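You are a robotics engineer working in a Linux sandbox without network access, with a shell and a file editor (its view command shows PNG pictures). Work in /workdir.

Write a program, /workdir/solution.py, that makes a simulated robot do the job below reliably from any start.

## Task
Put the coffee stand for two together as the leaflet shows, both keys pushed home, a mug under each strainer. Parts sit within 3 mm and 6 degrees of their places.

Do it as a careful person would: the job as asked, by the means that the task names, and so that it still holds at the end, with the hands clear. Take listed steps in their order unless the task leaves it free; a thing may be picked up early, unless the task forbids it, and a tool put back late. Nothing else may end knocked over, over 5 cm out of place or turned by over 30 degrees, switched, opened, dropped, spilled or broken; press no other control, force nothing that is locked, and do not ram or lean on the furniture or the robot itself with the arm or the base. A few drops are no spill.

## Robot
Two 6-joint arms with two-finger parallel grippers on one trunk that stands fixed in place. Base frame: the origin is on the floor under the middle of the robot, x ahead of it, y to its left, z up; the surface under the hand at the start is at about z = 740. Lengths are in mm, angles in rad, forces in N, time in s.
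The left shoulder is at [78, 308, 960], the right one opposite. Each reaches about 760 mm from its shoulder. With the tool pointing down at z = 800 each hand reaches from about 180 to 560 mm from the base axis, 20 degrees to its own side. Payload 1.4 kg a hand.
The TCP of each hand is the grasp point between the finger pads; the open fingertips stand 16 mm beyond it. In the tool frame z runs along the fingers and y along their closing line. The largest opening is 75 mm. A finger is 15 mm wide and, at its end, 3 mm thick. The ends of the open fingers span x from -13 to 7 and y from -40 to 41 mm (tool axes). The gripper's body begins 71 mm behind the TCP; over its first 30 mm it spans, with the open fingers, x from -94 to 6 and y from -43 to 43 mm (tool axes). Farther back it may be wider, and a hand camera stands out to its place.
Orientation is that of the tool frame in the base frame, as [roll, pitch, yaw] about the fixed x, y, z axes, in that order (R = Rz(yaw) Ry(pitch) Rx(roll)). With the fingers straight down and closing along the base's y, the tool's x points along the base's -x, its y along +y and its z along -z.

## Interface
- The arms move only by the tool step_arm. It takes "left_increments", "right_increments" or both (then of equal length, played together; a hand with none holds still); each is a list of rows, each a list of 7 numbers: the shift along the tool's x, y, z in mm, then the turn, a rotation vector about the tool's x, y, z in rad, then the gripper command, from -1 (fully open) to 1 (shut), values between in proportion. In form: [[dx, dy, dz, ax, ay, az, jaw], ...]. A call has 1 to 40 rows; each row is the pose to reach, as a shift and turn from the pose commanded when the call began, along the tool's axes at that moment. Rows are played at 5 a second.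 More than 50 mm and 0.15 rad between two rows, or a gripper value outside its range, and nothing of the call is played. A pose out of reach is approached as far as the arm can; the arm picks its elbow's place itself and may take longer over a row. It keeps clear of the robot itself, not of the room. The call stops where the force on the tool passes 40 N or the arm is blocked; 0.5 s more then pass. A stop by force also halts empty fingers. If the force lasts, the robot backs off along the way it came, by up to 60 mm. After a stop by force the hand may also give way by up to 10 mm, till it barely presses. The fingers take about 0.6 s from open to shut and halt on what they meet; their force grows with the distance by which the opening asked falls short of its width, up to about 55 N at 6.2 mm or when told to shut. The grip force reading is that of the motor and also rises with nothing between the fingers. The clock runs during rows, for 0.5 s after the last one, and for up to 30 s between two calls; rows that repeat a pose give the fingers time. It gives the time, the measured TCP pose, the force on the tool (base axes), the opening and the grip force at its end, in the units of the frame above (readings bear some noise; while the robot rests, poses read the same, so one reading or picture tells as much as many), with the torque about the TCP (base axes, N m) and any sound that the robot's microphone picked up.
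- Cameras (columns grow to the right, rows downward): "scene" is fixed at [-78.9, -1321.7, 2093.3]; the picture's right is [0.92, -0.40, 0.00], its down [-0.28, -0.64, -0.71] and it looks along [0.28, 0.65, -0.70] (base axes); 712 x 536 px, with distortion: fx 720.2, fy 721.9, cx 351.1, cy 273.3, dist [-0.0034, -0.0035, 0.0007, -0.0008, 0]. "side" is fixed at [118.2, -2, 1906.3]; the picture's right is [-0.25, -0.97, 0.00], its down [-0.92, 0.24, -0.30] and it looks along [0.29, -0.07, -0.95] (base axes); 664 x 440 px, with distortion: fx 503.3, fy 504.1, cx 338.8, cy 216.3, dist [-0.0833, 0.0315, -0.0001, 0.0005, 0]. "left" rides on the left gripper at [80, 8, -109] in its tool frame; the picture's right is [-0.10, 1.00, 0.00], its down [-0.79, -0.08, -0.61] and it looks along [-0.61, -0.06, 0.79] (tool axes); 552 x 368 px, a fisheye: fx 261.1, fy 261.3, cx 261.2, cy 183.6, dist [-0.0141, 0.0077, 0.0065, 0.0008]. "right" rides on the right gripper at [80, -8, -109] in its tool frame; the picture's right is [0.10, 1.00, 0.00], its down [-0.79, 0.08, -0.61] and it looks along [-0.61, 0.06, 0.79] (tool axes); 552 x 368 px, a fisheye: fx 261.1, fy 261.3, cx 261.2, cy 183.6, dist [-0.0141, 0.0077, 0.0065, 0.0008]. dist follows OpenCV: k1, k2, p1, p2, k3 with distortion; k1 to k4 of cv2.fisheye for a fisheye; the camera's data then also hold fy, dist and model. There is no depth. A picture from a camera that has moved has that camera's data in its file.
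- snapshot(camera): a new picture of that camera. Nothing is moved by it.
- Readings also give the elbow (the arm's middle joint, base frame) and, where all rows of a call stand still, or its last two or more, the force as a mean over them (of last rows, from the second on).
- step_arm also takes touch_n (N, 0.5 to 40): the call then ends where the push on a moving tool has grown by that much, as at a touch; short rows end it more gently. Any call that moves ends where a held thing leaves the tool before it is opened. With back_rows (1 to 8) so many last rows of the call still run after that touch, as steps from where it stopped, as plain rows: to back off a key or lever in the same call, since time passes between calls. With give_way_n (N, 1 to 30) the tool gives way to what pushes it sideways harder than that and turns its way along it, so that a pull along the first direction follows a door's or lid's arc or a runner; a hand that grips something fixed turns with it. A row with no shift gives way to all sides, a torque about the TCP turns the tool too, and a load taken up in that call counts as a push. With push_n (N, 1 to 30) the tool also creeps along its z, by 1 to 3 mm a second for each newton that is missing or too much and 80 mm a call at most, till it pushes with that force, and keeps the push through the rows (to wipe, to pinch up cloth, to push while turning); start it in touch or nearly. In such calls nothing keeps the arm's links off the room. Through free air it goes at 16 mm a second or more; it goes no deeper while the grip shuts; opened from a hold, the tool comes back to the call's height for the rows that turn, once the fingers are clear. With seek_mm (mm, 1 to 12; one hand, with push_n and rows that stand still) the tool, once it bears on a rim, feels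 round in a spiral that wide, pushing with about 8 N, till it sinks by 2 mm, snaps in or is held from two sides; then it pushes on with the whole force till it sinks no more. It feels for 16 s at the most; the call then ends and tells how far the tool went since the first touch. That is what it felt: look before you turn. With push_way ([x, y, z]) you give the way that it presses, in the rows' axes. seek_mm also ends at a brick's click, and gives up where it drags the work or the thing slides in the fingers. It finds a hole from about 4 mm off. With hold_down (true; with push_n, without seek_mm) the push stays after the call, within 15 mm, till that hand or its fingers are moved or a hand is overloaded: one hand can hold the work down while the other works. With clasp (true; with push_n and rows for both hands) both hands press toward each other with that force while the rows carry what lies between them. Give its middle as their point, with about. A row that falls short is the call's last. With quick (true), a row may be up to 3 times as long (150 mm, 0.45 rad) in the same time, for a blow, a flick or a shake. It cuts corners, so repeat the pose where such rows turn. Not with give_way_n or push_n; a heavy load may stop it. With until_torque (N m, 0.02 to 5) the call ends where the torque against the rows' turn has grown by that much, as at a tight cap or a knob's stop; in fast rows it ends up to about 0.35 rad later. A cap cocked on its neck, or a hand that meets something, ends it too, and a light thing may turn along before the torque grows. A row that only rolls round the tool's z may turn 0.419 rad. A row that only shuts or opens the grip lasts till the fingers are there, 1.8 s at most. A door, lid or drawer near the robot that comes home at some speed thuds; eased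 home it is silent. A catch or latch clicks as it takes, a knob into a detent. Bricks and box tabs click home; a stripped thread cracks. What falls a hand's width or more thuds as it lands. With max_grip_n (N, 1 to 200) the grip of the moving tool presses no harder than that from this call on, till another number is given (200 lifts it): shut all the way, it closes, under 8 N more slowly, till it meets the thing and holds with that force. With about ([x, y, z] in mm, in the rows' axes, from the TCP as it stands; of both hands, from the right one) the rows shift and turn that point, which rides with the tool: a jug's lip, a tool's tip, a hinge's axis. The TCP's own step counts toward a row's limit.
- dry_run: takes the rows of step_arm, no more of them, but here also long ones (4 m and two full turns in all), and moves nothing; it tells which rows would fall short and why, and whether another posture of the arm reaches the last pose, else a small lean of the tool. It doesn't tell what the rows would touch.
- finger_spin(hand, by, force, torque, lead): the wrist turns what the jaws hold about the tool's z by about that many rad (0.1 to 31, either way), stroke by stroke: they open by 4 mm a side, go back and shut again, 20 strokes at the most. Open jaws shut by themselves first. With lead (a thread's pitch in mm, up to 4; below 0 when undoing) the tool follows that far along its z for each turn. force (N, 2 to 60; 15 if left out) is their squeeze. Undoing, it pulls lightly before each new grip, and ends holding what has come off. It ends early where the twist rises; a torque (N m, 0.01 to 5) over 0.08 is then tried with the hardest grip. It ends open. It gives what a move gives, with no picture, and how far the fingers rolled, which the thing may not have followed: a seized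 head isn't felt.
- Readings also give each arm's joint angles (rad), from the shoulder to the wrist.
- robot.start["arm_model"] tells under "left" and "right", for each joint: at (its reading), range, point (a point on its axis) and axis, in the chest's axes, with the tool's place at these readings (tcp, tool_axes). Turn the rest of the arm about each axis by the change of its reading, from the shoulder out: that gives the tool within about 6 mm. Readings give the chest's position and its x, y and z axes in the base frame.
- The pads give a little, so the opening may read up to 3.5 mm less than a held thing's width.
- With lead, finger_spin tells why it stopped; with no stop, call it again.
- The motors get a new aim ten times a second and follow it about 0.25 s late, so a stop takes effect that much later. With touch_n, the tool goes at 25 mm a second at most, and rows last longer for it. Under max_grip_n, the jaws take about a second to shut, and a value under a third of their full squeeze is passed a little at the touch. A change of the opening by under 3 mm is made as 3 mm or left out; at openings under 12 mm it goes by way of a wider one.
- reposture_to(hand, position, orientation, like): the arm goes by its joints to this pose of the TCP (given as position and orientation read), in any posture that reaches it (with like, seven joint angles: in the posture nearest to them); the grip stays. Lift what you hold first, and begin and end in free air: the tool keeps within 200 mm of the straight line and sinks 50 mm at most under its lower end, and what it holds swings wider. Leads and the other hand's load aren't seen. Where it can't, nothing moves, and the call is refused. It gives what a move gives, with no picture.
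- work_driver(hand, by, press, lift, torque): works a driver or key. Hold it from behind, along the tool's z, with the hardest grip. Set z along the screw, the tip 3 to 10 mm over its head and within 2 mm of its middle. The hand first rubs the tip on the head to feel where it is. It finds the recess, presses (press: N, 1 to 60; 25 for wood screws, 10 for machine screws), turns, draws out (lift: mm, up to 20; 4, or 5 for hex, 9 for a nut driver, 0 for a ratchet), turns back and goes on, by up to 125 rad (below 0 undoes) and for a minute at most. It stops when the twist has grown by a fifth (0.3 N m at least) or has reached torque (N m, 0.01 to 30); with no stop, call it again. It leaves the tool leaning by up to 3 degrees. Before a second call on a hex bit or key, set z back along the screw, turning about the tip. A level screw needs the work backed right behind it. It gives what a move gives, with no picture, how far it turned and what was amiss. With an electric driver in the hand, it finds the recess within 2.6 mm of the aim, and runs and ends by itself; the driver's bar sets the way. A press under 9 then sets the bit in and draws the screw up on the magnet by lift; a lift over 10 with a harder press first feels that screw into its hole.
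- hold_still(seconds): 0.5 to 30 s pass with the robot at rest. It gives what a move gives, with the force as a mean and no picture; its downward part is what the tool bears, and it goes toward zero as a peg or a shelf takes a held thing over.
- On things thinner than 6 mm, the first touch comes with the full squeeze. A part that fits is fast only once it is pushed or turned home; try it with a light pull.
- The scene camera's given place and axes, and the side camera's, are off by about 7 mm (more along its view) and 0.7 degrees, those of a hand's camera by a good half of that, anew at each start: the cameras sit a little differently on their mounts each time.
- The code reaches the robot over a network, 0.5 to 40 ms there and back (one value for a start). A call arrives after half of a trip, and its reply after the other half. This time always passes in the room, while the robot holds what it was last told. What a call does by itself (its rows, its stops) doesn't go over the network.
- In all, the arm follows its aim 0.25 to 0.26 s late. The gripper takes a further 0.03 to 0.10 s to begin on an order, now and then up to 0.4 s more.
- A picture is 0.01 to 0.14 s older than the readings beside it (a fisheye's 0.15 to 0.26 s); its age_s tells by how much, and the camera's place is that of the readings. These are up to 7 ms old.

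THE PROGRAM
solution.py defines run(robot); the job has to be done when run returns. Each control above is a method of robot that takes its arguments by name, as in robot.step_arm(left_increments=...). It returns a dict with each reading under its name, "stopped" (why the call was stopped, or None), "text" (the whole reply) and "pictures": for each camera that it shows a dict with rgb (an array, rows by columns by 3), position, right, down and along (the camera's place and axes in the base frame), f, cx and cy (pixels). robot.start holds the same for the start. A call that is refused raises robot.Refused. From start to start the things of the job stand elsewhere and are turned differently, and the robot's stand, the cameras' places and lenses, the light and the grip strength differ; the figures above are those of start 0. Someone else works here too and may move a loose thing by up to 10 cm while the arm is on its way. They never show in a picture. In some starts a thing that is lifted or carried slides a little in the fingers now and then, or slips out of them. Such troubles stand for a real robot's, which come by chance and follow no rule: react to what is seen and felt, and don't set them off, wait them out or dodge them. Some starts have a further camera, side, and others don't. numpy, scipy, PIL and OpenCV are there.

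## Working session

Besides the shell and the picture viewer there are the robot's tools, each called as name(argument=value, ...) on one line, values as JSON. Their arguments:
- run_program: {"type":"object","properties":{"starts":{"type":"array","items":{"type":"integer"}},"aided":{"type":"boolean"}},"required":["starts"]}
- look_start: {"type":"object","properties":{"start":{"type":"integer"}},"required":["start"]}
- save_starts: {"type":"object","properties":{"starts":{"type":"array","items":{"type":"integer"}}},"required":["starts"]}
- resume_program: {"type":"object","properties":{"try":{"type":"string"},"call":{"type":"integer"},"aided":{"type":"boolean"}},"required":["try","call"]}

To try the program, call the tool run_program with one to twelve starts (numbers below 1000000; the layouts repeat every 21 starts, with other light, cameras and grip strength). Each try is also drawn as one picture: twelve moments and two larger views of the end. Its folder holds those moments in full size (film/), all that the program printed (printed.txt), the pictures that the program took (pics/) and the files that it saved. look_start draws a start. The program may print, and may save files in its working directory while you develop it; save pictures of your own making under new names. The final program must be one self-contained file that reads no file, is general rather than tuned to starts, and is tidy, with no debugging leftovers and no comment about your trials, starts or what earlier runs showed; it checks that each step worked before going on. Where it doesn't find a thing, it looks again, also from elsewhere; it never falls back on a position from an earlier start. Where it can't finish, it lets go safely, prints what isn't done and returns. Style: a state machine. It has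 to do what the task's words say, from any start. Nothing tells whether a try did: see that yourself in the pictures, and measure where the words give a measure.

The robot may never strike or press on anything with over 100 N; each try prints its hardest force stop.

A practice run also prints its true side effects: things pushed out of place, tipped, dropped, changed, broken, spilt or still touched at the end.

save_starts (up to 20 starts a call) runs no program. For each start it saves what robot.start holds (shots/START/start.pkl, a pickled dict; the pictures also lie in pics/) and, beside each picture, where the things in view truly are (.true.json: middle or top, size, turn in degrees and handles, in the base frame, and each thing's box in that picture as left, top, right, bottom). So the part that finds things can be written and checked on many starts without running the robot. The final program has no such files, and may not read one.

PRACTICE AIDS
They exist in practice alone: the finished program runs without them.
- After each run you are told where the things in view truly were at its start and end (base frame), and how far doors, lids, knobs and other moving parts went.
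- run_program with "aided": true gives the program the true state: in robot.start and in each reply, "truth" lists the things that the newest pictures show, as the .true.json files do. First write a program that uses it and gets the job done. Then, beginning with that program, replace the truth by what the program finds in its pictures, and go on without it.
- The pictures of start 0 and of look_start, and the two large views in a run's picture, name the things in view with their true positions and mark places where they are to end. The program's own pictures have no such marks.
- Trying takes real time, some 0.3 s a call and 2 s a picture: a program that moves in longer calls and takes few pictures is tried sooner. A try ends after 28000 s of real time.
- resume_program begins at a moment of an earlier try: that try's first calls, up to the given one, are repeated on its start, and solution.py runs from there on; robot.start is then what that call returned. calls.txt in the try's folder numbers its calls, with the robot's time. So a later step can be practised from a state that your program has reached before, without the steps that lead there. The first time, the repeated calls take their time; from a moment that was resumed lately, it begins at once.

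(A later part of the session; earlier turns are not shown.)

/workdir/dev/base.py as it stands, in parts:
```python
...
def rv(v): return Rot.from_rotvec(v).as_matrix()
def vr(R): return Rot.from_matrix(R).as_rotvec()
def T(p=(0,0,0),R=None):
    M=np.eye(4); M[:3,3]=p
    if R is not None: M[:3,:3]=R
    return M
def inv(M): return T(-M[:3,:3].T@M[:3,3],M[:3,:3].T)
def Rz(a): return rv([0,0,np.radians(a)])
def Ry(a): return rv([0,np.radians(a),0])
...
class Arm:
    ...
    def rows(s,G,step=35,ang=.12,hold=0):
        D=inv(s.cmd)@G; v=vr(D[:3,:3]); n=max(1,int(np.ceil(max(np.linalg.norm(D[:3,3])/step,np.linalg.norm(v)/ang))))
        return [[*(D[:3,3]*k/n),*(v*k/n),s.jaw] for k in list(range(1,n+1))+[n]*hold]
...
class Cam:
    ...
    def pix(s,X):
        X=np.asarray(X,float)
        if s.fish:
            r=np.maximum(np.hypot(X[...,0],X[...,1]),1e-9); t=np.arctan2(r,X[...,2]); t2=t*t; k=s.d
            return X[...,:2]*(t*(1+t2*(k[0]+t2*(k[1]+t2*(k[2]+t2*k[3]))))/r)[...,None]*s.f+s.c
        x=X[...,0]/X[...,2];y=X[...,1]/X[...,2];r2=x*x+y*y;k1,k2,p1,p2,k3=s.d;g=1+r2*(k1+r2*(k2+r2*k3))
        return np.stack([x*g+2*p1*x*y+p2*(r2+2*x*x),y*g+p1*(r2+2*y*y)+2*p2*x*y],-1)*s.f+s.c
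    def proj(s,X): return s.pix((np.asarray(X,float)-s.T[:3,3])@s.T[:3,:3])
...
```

View /workdir/tmp/a.png

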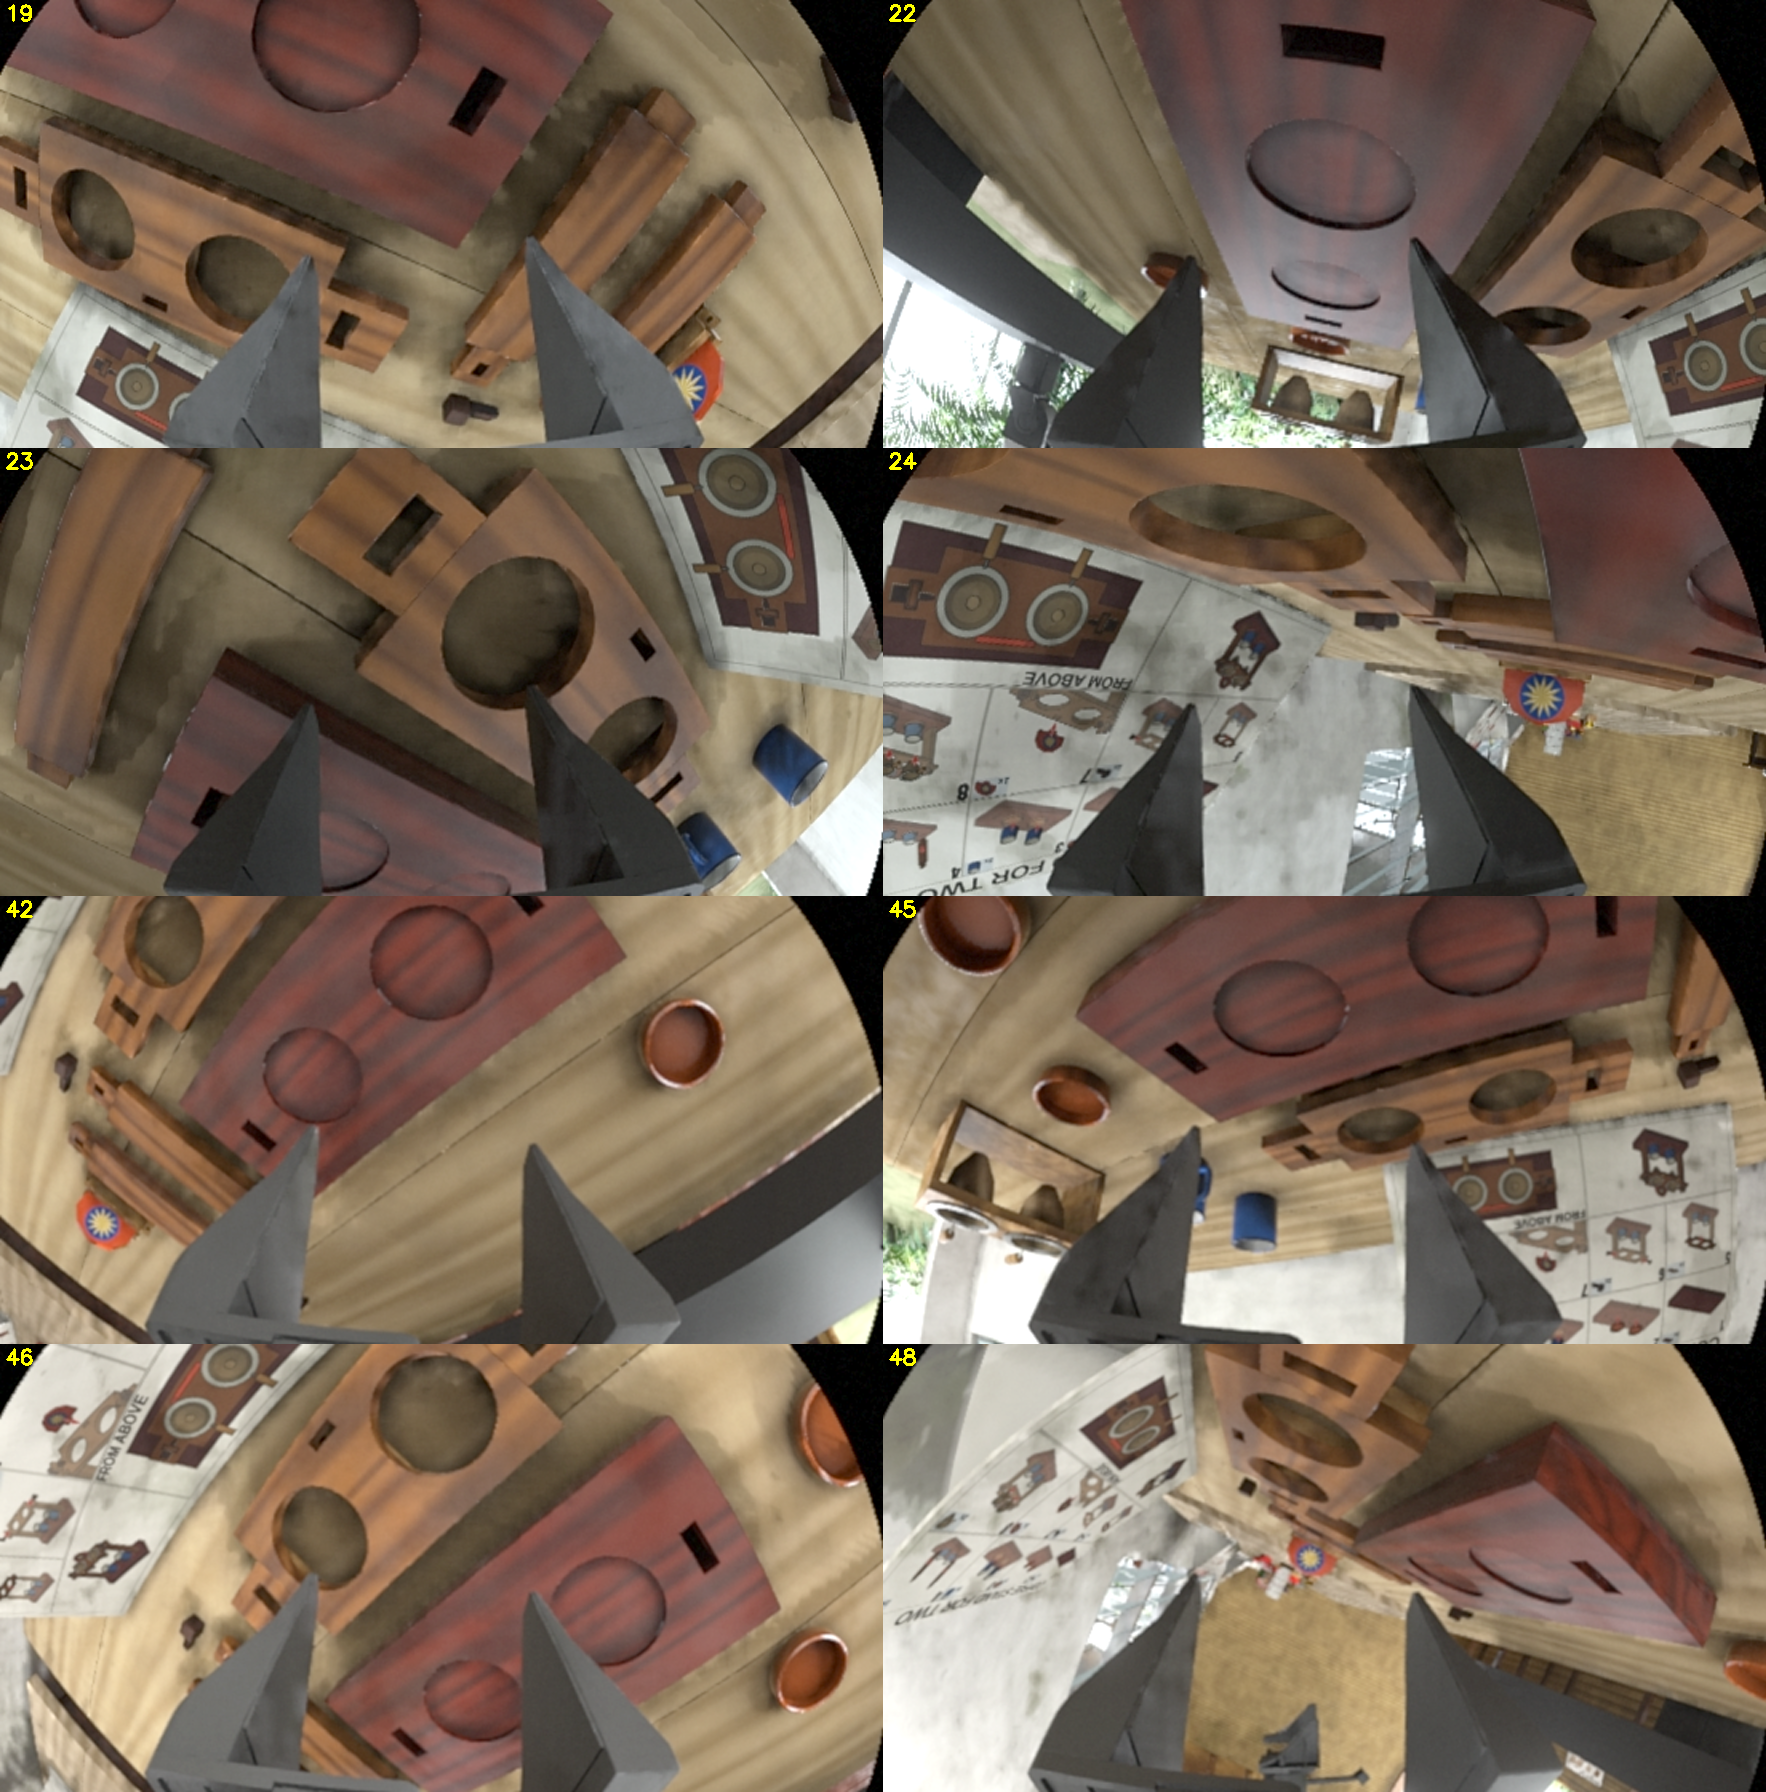

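```bash
cd /workdir; cat > dev/edge0.py <<'E'
from base import *
from scipy.spatial import ConvexHull
def box(x0,x1,y0,y1,z0,z1): return np.array([[x,y,z] for x in(x0,x1) for y in(y0,y1) for z in(z0,z1)],float)
def ring(r,z,n=40,x=0,y=0):
    a=np.arange(n)*2*np.pi/n; return np.c_[x+r*np.cos(a),y+r*np.sin(a),np.full(n,z)]
def rect(x0,x1,y0,y1,z): return np.array([[x0,y0,z],[x1,y0,z],[x1,y1,z],[x0,y1,z]],float)
def slab(hx,hy,z): return rect(-hx,hx,-hy,hy,z)
V=np.vstack
UP=(0,0,1);DN=(0,0,-1)
DIM=dict(b_rx=55,b_rr=36,b_mx=125,b_mw=6.5,b_ml=15.5,
 t_bx=105,t_tw=25,t_hx=55,t_hr=36,t_sx=125,t_sw=6.5,t_sl=16,t_cy=42,t_cw=4.5,t_cl=10.5,t_cx=0,t_hy=0,
 p_s0=22,p_s1=194,p_lw=6,p_ll=15,p_lc=3,p_lcx=1.5,p_lcy=1.5,p_uw=6,p_ul=15,p_uc=4,p_ucx=2,p_ucy=2,p_h0=208,p_h1=222,p_hw=4,
 k_h=18,k_w=3.7,k_z0=.5,k_z1=13,k_c=7,k_tw=2.3,k_t0=2,k_t1=9,k_z2=13,
 c_z0=14,c_z1=34,c_x2=30,c_z2=54,c_x3=12,c_x0=40,
 d_r0=35,d_r1=35,d_ri=31.5,m_r0=28,m_r1=28,m_ri=25.5,m_h0=14,m_h1=52,m_hx=50,m_hw=3,
 s_ri=32,s_z0=80,s_z1=83,s_h0=52,s_hr=6,s_hz=84,s_hz1=84,s_ro=42,s_h1=86)
def shapes(D):
    d=type('o',(),D);S={}
    S['base']=([box(-155,155,-70,70,0,33)],[(ring(d.b_rr,33,x=s*d.b_rx),UP) for s in(-1,1)]+[(slab(d.b_mw,d.b_ml,33)+[s*d.b_mx,0,0],UP) for s in(-1,1)])
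    S['board']=([box(-d.t_bx,d.t_bx,-55,55,0,14),box(-158,158,-d.t_tw,d.t_tw,0,14)],[(v,n) for z,n in((14,UP),(0,DN)) for v in [ring(d.t_hr,z,x=s*d.t_hx,y=d.t_hy) for s in(-1,1)]+[slab(d.t_sw,d.t_sl,z)+[s*d.t_sx,0,0] for s in(-1,1)]+[slab(d.t_cl,d.t_cw,z)+[d.t_cx,d.t_cy,0]]])
    S['post']=([box(-9,9,-25,25,d.p_s0,d.p_s1),V([slab(d.p_lw-d.p_lcx,d.p_ll-d.p_lcy,0),slab(d.p_lw,d.p_ll,d.p_lc),slab(d.p_lw,d.p_ll,d.p_s0)]),V([slab(d.p_uw,d.p_ul,d.p_s1),slab(d.p_uw,d.p_ul,234-d.p_uc),slab(d.p_uw-d.p_ucx,d.p_ul-d.p_ucy,234)])],
       [(np.array([[s*d.p_uw,-d.p_hw,d.p_h0],[s*d.p_uw,d.p_hw,d.p_h0],[s*d.p_uw,d.p_hw,d.p_h1],[s*d.p_uw,-d.p_hw,d.p_h1]]),(s,0,0)) for s in(-1,1)])
    sec=lambda x,w,a,b:np.array([[x,-w,a],[x,w,a],[x,w,b],[x,-w,b]],float)
    S['key']=([box(-24,-24+d.k_h,-9,9,0,20),V([sec(-24+d.k_h,d.k_w,d.k_z0,d.k_z1),sec(24-d.k_c,d.k_w,d.k_z0,d.k_z2),sec(24,d.k_tw,d.k_t0,d.k_t1)])],[])
    S['crest']=([np.array([[s*x,y,z] for s in(-1,1) for y in(-4,4) for x,z in((d.c_x0,d.c_z0),(40,d.c_z1),(d.c_x2,d.c_z2),(d.c_x3,64))],float)],[])
    S['dish']=([V([ring(d.d_r0,0),ring(d.d_r1,16)])],[(ring(d.d_ri,16),UP)])
    S['mug']=([V([ring(d.m_r0,0),ring(d.m_r1,62)])],[(ring(d.m_ri,62),UP)])
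    tube=lambda y,z:np.c_[ring(d.s_hr,0,20)[:,0],np.full(20,y),z+ring(d.s_hr,0,20)[:,1]]
    S['cone']=([V([ring(d.s_ro,d.s_z0),ring(d.s_ro,d.s_z1)]),V([tube(-d.s_h0,d.s_hz),tube(-d.s_h1,d.s_hz1)])],[(ring(d.s_ri,d.s_z1),UP)])
    return S
def verts(S): return V(S[0]+[v for v,n in S[1]])
class Model:
    def __init__(s,S):
        segs=[];o=0;s.sol=[]
        for m,P in enumerate(S[0]):
            H=ConvexHull(P);s.sol.append(np.unique(H.equations.round(5),axis=0))
            for i,nb in enumerate(H.neighbors):
                for k,j in enumerate(nb):
                    if j>i and H.equations[i,:3]@H.equations[j,:3]<.99999:
                        a,b=np.delete(H.simplices[i],k);segs.append((a+o,b+o,H.equations[i,:3],H.equations[j,:3],m))
            o+=len(P)
        for P,n in S[1]:
            for k in range(len(P)): segs.append((o+k,o+(k+1)%len(P),np.array(n,float),np.array(n,float),-1))
            o+=len(P)
        W=verts(S);rows=[]
        for a,b,n1,n2,m in segs:
            L=np.linalg.norm(W[a]-W[b]);n=max(1,int(round(L/1.5)))
            for t in (np.arange(n)+.5)/n: rows.append([a,b,t,*n1,*n2,m,L/n])
        r=np.array(rows);s.set(r,W)
        keep=np.ones(len(r),bool)
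        for m,E in enumerate(s.sol): keep&=~((r[:,9]!=m)&(r[:,9]>=0)&((s.P@E[:,:3].T+E[:,3]).max(1)<.1))
        s.set(r[keep],W);s.V=W
    def set(s,r,W):
        s.a=r[:,0].astype(int);s.b=r[:,1].astype(int);s.t=r[:,2:3];s.n1=r[:,3:6];s.n2=r[:,6:9];s.rim=r[:,9]<0;s.ds=r[:,10]
        s.P=s.pts(W);s.D=W[s.b]-W[s.a];s.D/=np.linalg.norm(s.D,axis=1)[:,None];s.sharp=((s.n1*s.n2).sum(1)<.5)|s.rim
    def pts(s,W): return W[s.a]*(1-s.t)+W[s.b]*s.t
def app(M,P): return P@M[:3,:3].T+M[:3,3]
def hidden(c,X,E,shrink=.3):
    d=X-c;num=-(E[:,:3]@c+E[:,3]+shrink);den=d@E[:,:3].T
    with np.errstate(divide='ignore',invalid='ignore'): t=num/den
    t0=np.where(den<0,t,0).max(1);t1=np.where(den>0,t,1).min(1)
    return np.maximum(t0,0)<np.minimum(t1,1)
def samples(cam,objs,mask,gap=3):
    out=[];c=cam.T[:3,3]
    for k,(m,M) in enumerate(objs):
        cl=app(inv(M),c);v=cl-m.P;v/=np.linalg.norm(v,axis=1)[:,None];f1=(v*m.n1).sum(1);f2=(v*m.n2).sum(1)
        sil=(f1>0)!=(f2>0);ok=sil|(m.sharp&(np.minimum(f1,f2)>.12))
        i=np.nonzero(ok)[0];X=app(M,m.P[i]);u=cam.proj(X);du=cam.proj(X+(m.D[i]@M[:3,:3].T)*.5)-u;l=np.linalg.norm(du,axis=1)*2*m.ds[i]
        h,w=mask.shape;ok=(u[:,0]>4)&(u[:,0]<w-5)&(u[:,1]>4)&(u[:,1]<h-5)&((X-c)@cam.T[:3,2]>10)
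        ok[ok]&=mask[u[ok,1].astype(int),u[ok,0].astype(int)]
        cs=np.cumsum(l)/gap;ok&=np.floor(cs)>np.floor(cs-l/gap)
        i,X,u,du=i[ok],X[ok],u[ok],du[ok];ok=np.ones(len(i),bool)
        for m2,M2 in objs:
            I=inv(M2)
            for E in m2.sol: ok&=~hidden(app(I,c),app(I,X),E)
        n=np.c_[-du[:,1],du[:,0]]/np.maximum(np.linalg.norm(du,axis=1),1e-9)[:,None]
        o=cam.proj(X+((m.n1[i]+m.n2[i])@M[:3,:3].T)*.3)-u;n*=np.where((o*n).sum(1)<0,-1,1)[:,None]
        out.append(np.c_[np.full(len(i),k),i,X,u,n,sil[i]][ok])
    return V(out)
def feat(rgb,sig=.6):
    f=np.log(cv2.GaussianBlur(rgb.astype(np.float32),(0,0),sig)+25)
    return np.dstack([f.mean(2),1.6*(f[...,0]-f[...,1]),1.1*(f[...,1]-f[...,2])])
def omap(rgb,sig):
    f=feat(cv2.medianBlur(rgb,5),1.);gx=cv2.Sobel(f,-1,1,0)/8;gy=cv2.Sobel(f,-1,0,1)/8;out=[]
    for a in np.arange(8)*np.pi/8:
        g=np.linalg.norm(gx*np.cos(a)+gy*np.sin(a),axis=2);p=np.linalg.norm(gy*np.cos(a)-gx*np.sin(a),axis=2);e=np.maximum(g-1.5*p,0).astype(np.float32)
        e=e*e/(e*e+.04**2);out.append(cv2.GaussianBlur(cv2.dilate(e,np.ones((sig,sig))),(0,0),sig/2))
    return np.array(out)
def find(F,u,n,L,sig):
    s=np.arange(-L,L+.01,.5);t=np.c_[n[:,1],-n[:,0]]
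    p=(u[:,None,None]+s[None,:,None,None]*n[:,None,None]+np.array([-1,0,1])[None,None,:,None]*t[:,None,None]).astype(np.float32).reshape(len(u),-1,2)
    f=cv2.remap(F,p,None,cv2.INTER_LINEAR,borderMode=cv2.BORDER_REPLICATE).reshape(len(u),len(s),3,3).mean(2)
    g=np.linalg.norm(f[:,2:]-f[:,:-2],axis=2);s=s[1:-1]
    pk=(g[:,1:-1]>=g[:,2:])&(g[:,1:-1]>g[:,:-2]);e=g[:,1:-1]**2/(g[:,1:-1]**2+.07**2)
    sc=pk*e*np.exp(-.5*(s[1:-1]/sig)**2);j=sc.argmax(1)+1;r=np.arange(len(u))
    a,b,c=g[r,j-1],g[r,j],g[r,j+1];off=s[j]+.25*(a-c)/np.minimum(a-2*b+c,-1e-6)
    return off.clip(-L,L),sc[r,j-1]
def twist(d): return T(d[:3],rv(d[3:]))
def camjac(cam,X):
    Xc=app(inv(cam.T),X);u=cam.pix(Xc);J=np.stack([cam.pix(Xc+e*.1)-u for e in np.eye(3)],2)*10
    return J,np.concatenate([-J,np.cross(J,Xc[:,None,:])],2)
def fitcam(cam,objs,mask,sp=8,sr=.05,search=True):
    T0=cam.T.copy();rng=np.random.default_rng(0);sd=np.array([sp]*3+[sr]*3)
    if search:
        for sig,k in((7,1),(3,.25)):
            S=samples(cam,objs,mask,8);O=omap(cam.rgb,sig)*mask+.15*~mask;O=np.pad(O,((0,0),(1,1),(1,1)),constant_values=.15)
            J=camjac(cam,S[:,2:5])[1];z=rng.normal(size=(6000,6))*[.6,.6,.6,1,1,1];U=S[:,5:7]+np.einsum('nij,kj->kni',J,z*sd*k)
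            b=np.round(np.arctan2(S[:,8],S[:,7])/(np.pi/8)).astype(int)%8
            sc=O[b,np.clip(U[...,1]+1.5,0,O.shape[1]-1).astype(int),np.clip(U[...,0]+1.5,0,O.shape[2]-1).astype(int)].sum(1)
            cam.T=cam.T@twist(z[sc.argmax()]*sd*k)
    F=feat(cam.rgb)
    for sig in ((5,4,3,2,2,1.5,1.2,1,1) if search else (1.5,1,1)):
        S=samples(cam,objs,mask,4);off,w=find(F,S[:,5:7],S[:,7:9],2*sig+2,sig);J=np.einsum('ni,nij->nj',S[:,7:9],camjac(cam,S[:,2:5])[1])
        D=inv(T0)@cam.T;x=np.r_[D[:3,3],vr(D[:3,:3])];w=w/(sig*sig*4)
        cam.T=cam.T@twist(np.linalg.solve(J.T@(J*w[:,None])+np.diag(sd**-2.),J.T@(w*off)-x/sd**2))
    return (w*4).mean(),len(S)
def draw(cam,objs,mask,sc=2):
    im=cv2.resize((255*(cam.rgb/230).clip(0,1)**.7).astype('uint8')[...,::-1],None,fx=sc,fy=sc,interpolation=cv2.INTER_CUBIC)
    for u in samples(cam,objs,mask,2)[:,5:7]: cv2.circle(im,tuple(np.round(((u+.5)*sc-.5)*16).astype(int)),8,(0,255,0),-1,cv2.LINE_AA,4)
    return im
def truthpose(t):
    n=t['name'];c=np.array(t['centre']);R=Rz(t['yaw'])
    if 'post' in n: R=R@Ry(-90);return 'post',T(c-R@[0,0,117],R)
    k={'stand base':'base','top board':'board','wooden key':'key','painted crest':'crest','drip dish':'dish','blue enamel mug':'mug','strainer cone':'cone'}[n]
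    o={'mug':[11,0,0],'cone':[0,-22,0]}.get(k,[0,0,0]);p=c-R@o;p[2]=t['foot_top_z'][0]
    return k,T(p,R)
def truth(i):
    import glob,json
    th={}
    for f in glob.glob(f'/workdir/shots/{i}/pics/*.true.json'):
        for t in json.load(open(f))['things']: th[(t['name'],tuple(t['centre']))]=t
    return [truthpose(t) for k,t in sorted(th.items()) if k[0]!='leaflet']
E
cat > dev/cal1.py <<'E'
from edge0 import *
log=pickle.load(open('../runs/005_start12/log.pkl','rb'))
masks={}
for h in('left','right'):
    A=np.array([cv2.GaussianBlur(l[3]['rgb'],(0,0),1) for l in log if l[1]==h]).astype(float)
    m=(np.percentile(A.max(3)-A.min(3),70,axis=0)>22).astype('uint8');m=cv2.morphologyEx(m,cv2.MORPH_OPEN,np.ones((5,5)));masks[h]=cv2.erode(m,np.ones((9,9)))>0
S=shapes(DIM);MD={k:Model(v) for k,v in S.items()};tr=truth(12);objs=[(MD[k],M) for k,M in tr]
cams=[];ims=[]
for i,(n,h,r,p,cmd) in enumerate(log):
    c=Cam(p);T0=c.T.copy();q=fitcam(c,objs,masks[h]);D=inv(T0)@c.T;print(i,n,np.round(q,2),D[:3,3].round(1),np.degrees(vr(D[:3,:3])).round(1));cams.append(c.T)
    if i in(0,6,13,19,23,32,37,42): ims.append(draw(c,objs,masks[h],1.6)[:450])
cv2.imwrite('../tmp/a.png',np.vstack([np.hstack(ims[i:i+2]) for i in range(0,8,2)]))
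pickle.dump((masks,cams),open('../tmp/cal1.pkl','wb'))
E
cd dev; time python3 cal1.py
```

```text
0 key [  0.59 254.  ] [-9.8  3.7  1. ] [ 2.1  1.8 -4.5]
1 key [  0.57 317.  ] [-8.2  2.1  1.4] [-2.3  3.4 -3.7]
2 key [  0.6 222. ] [-8.8 -0.8  6.8] [ 1.5  3.2 -2. ]
3 key [  0.54 219.  ] [-7.1  2.9  4.2] [ 1.1  1.7 -3.3]
4 key [  0.61 504.  ] [-10.4  -2.8   1.4] [-1.3  2.9 -4.5]
5 key [  0.57 203.  ] [-7.5  3.5  4. ] [ 1.9  2.3 -3.2]
6 postfoot [  0.58 608.  ] [-3.8 -0.5  1.4] [ 0.9  2.1 -4.7]
7 postfoot [  0.68 532.  ] [-10.2  -0.4  11.5] [ 1.3  4.  -1.9]
8 postfoot [  0.58 598.  ] [-9.7  0.9 -0.7] [-1.5  3.7 -4.5]
9 postfoot [  0.59 745.  ] [-4.5  0.5  4.3] [ 1.6  2.7 -3.4]
10 posttop [  0.59 580.  ] [-13.4   7.    6.3] [ 1.1  4.3 -2.9]
11 posttop [  0.63 685.  ] [-6.2  2.  -2.2] [-0.2  2.9 -5.4]
12 posttop [  0.53 685.  ] [-1.7 -2.2  7.3] [ 2.1  2.  -2.8]
13 posttop [  0.6 711. ] [-15.3  -3.8  -3.3] [-1.4  3.8 -4.5]
14 crest [  0.61 620.  ] [-5.  -2.2  0.5] [ 0.2  1.6 -5.1]
15 crest [  0.46 178.  ] [ 0.6  4.5 10.5] [ 3.8  1.  -4.1]
16 crest [  0.65 153.  ] [-12.6   5.8   1.8] [ 2.3  3.6 -3.5]
17 crest [  0.64 683.  ] [-8.9  0.   1.6] [-1.7  3.1 -5.1]
18 crest [  0.59 224.  ] [-12.6   6.3   5.9] [ 2.1  4.4 -2.6]
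19 base [  0.68 816.  ] [-5.1  7.5  6.6] [ 1.9  3.4 -3.8]
20 base [  0.75 686.  ] [-9.3 -1.3 -3.6] [-0.3  2.8 -5.1]
21 base [  0.58 940.  ] [0.5 0.3 4.4] [ 1.9  2.5 -2.7]
22 base [  0.66 602.  ] [-8.4 -4.1 -4.7] [-0.5  2.6 -5.3]
23 board [  0.37 741.  ] [-9.9 -7.8 -0.2] [-0.6  0.1 -5.9]
24 board [  0.69 691.  ] [-5.1 -6.2 12.3] [ 1.2  3.  -1.2]
25 board [  0.7 701. ] [ 0.9 -3.9  0.3] [ 1.7  1.9 -3.7]
26 board [  0.63 627.  ] [-11.8  -3.9  -1.3] [-1.   3.1 -5.1]
27 dish [  0.6 430. ] [5.4 0.1 5. ] [-2.9 -0.5 -1.2]
28 dish [  0.55 382.  ] [-3.7  6.8 -2.4] [ 0.4  1.2 -5. ]
29 dish [  0.51 531.  ] [-3.5 -1.6 -7.9] [0.7 0.9 3. ]
30 dish [  0.59 672.  ] [ 0.1 -1.4  2.8] [-3.   0.3 -3.2]
31 dish [  0.62 653.  ] [-4.2 -1.7 -3.3] [-1.7  2.2  2.3]
32 mug [  0.63 416.  ] [-11.1   7.2  -3.7] [-0.4  3.8  2.6]
33 mug [  0.63 805.  ] [-4.4  8.2 -4.1] [-2.5  0.3 -3.2]
34 mug [  0.58 444.  ] [-6.1  6.3 -2.8] [-1.8  0.6  1.5]
35 mug [  0.64 928.  ] [ 0.8  6.8 -3.2] [ 0.5 -1.  -4.3]
36 mug [  0.65 620.  ] [-4.9 -3.3 -4. ] [-3.7  0.5 -0.3]
37 cone [  0.6 691. ] [-1.   0.4 -6.8] [-2.1 -1.9 -2.1]
38 cone [  0.67 385.  ] [-9.5 12.1  4.9] [0.1 0.4 3.2]
39 cone [  0.43 830.  ] [-9.9 13.3 -5.1] [-0.3  1.4 -5.4]
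40 cone [  0.46 541.  ] [-15.7  16.2  -1.7] [-3.3  1.2 -2.2]
41 cone [  0.68 228.  ] [-7.  13.8 -0.9] [-1.   2.7  2.7]
42 base [  0.65 764.  ] [0.  8.2 5.9] [-0.4 -2.2 -2.4]
43 base [  0.65 919.  ] [ 0.3  3.9 -4.7] [-3.2  2.1  0.6]
44 base [  0.65 730.  ] [-2.8  8.4  0.5] [-0.1  0.3 -4.4]
45 base [   0.63 1007.  ] [-2.5 -1.8 -6.2] [-0.9  1.8  2.6]
46 board [  0.66 780.  ] [-0.4 10.7  4.2] [-0.2 -1.9 -2.3]
47 board [  0.67 497.  ] [-2.1  6.9 -5.9] [-1.2  0.8  2.3]
48 board [  0.63 747.  ] [-4.1  9.6  0.1] [-0.4  0.9 -4. ]
real	0m31.869s
user	0m30.011s
sys	0m1.952s
```

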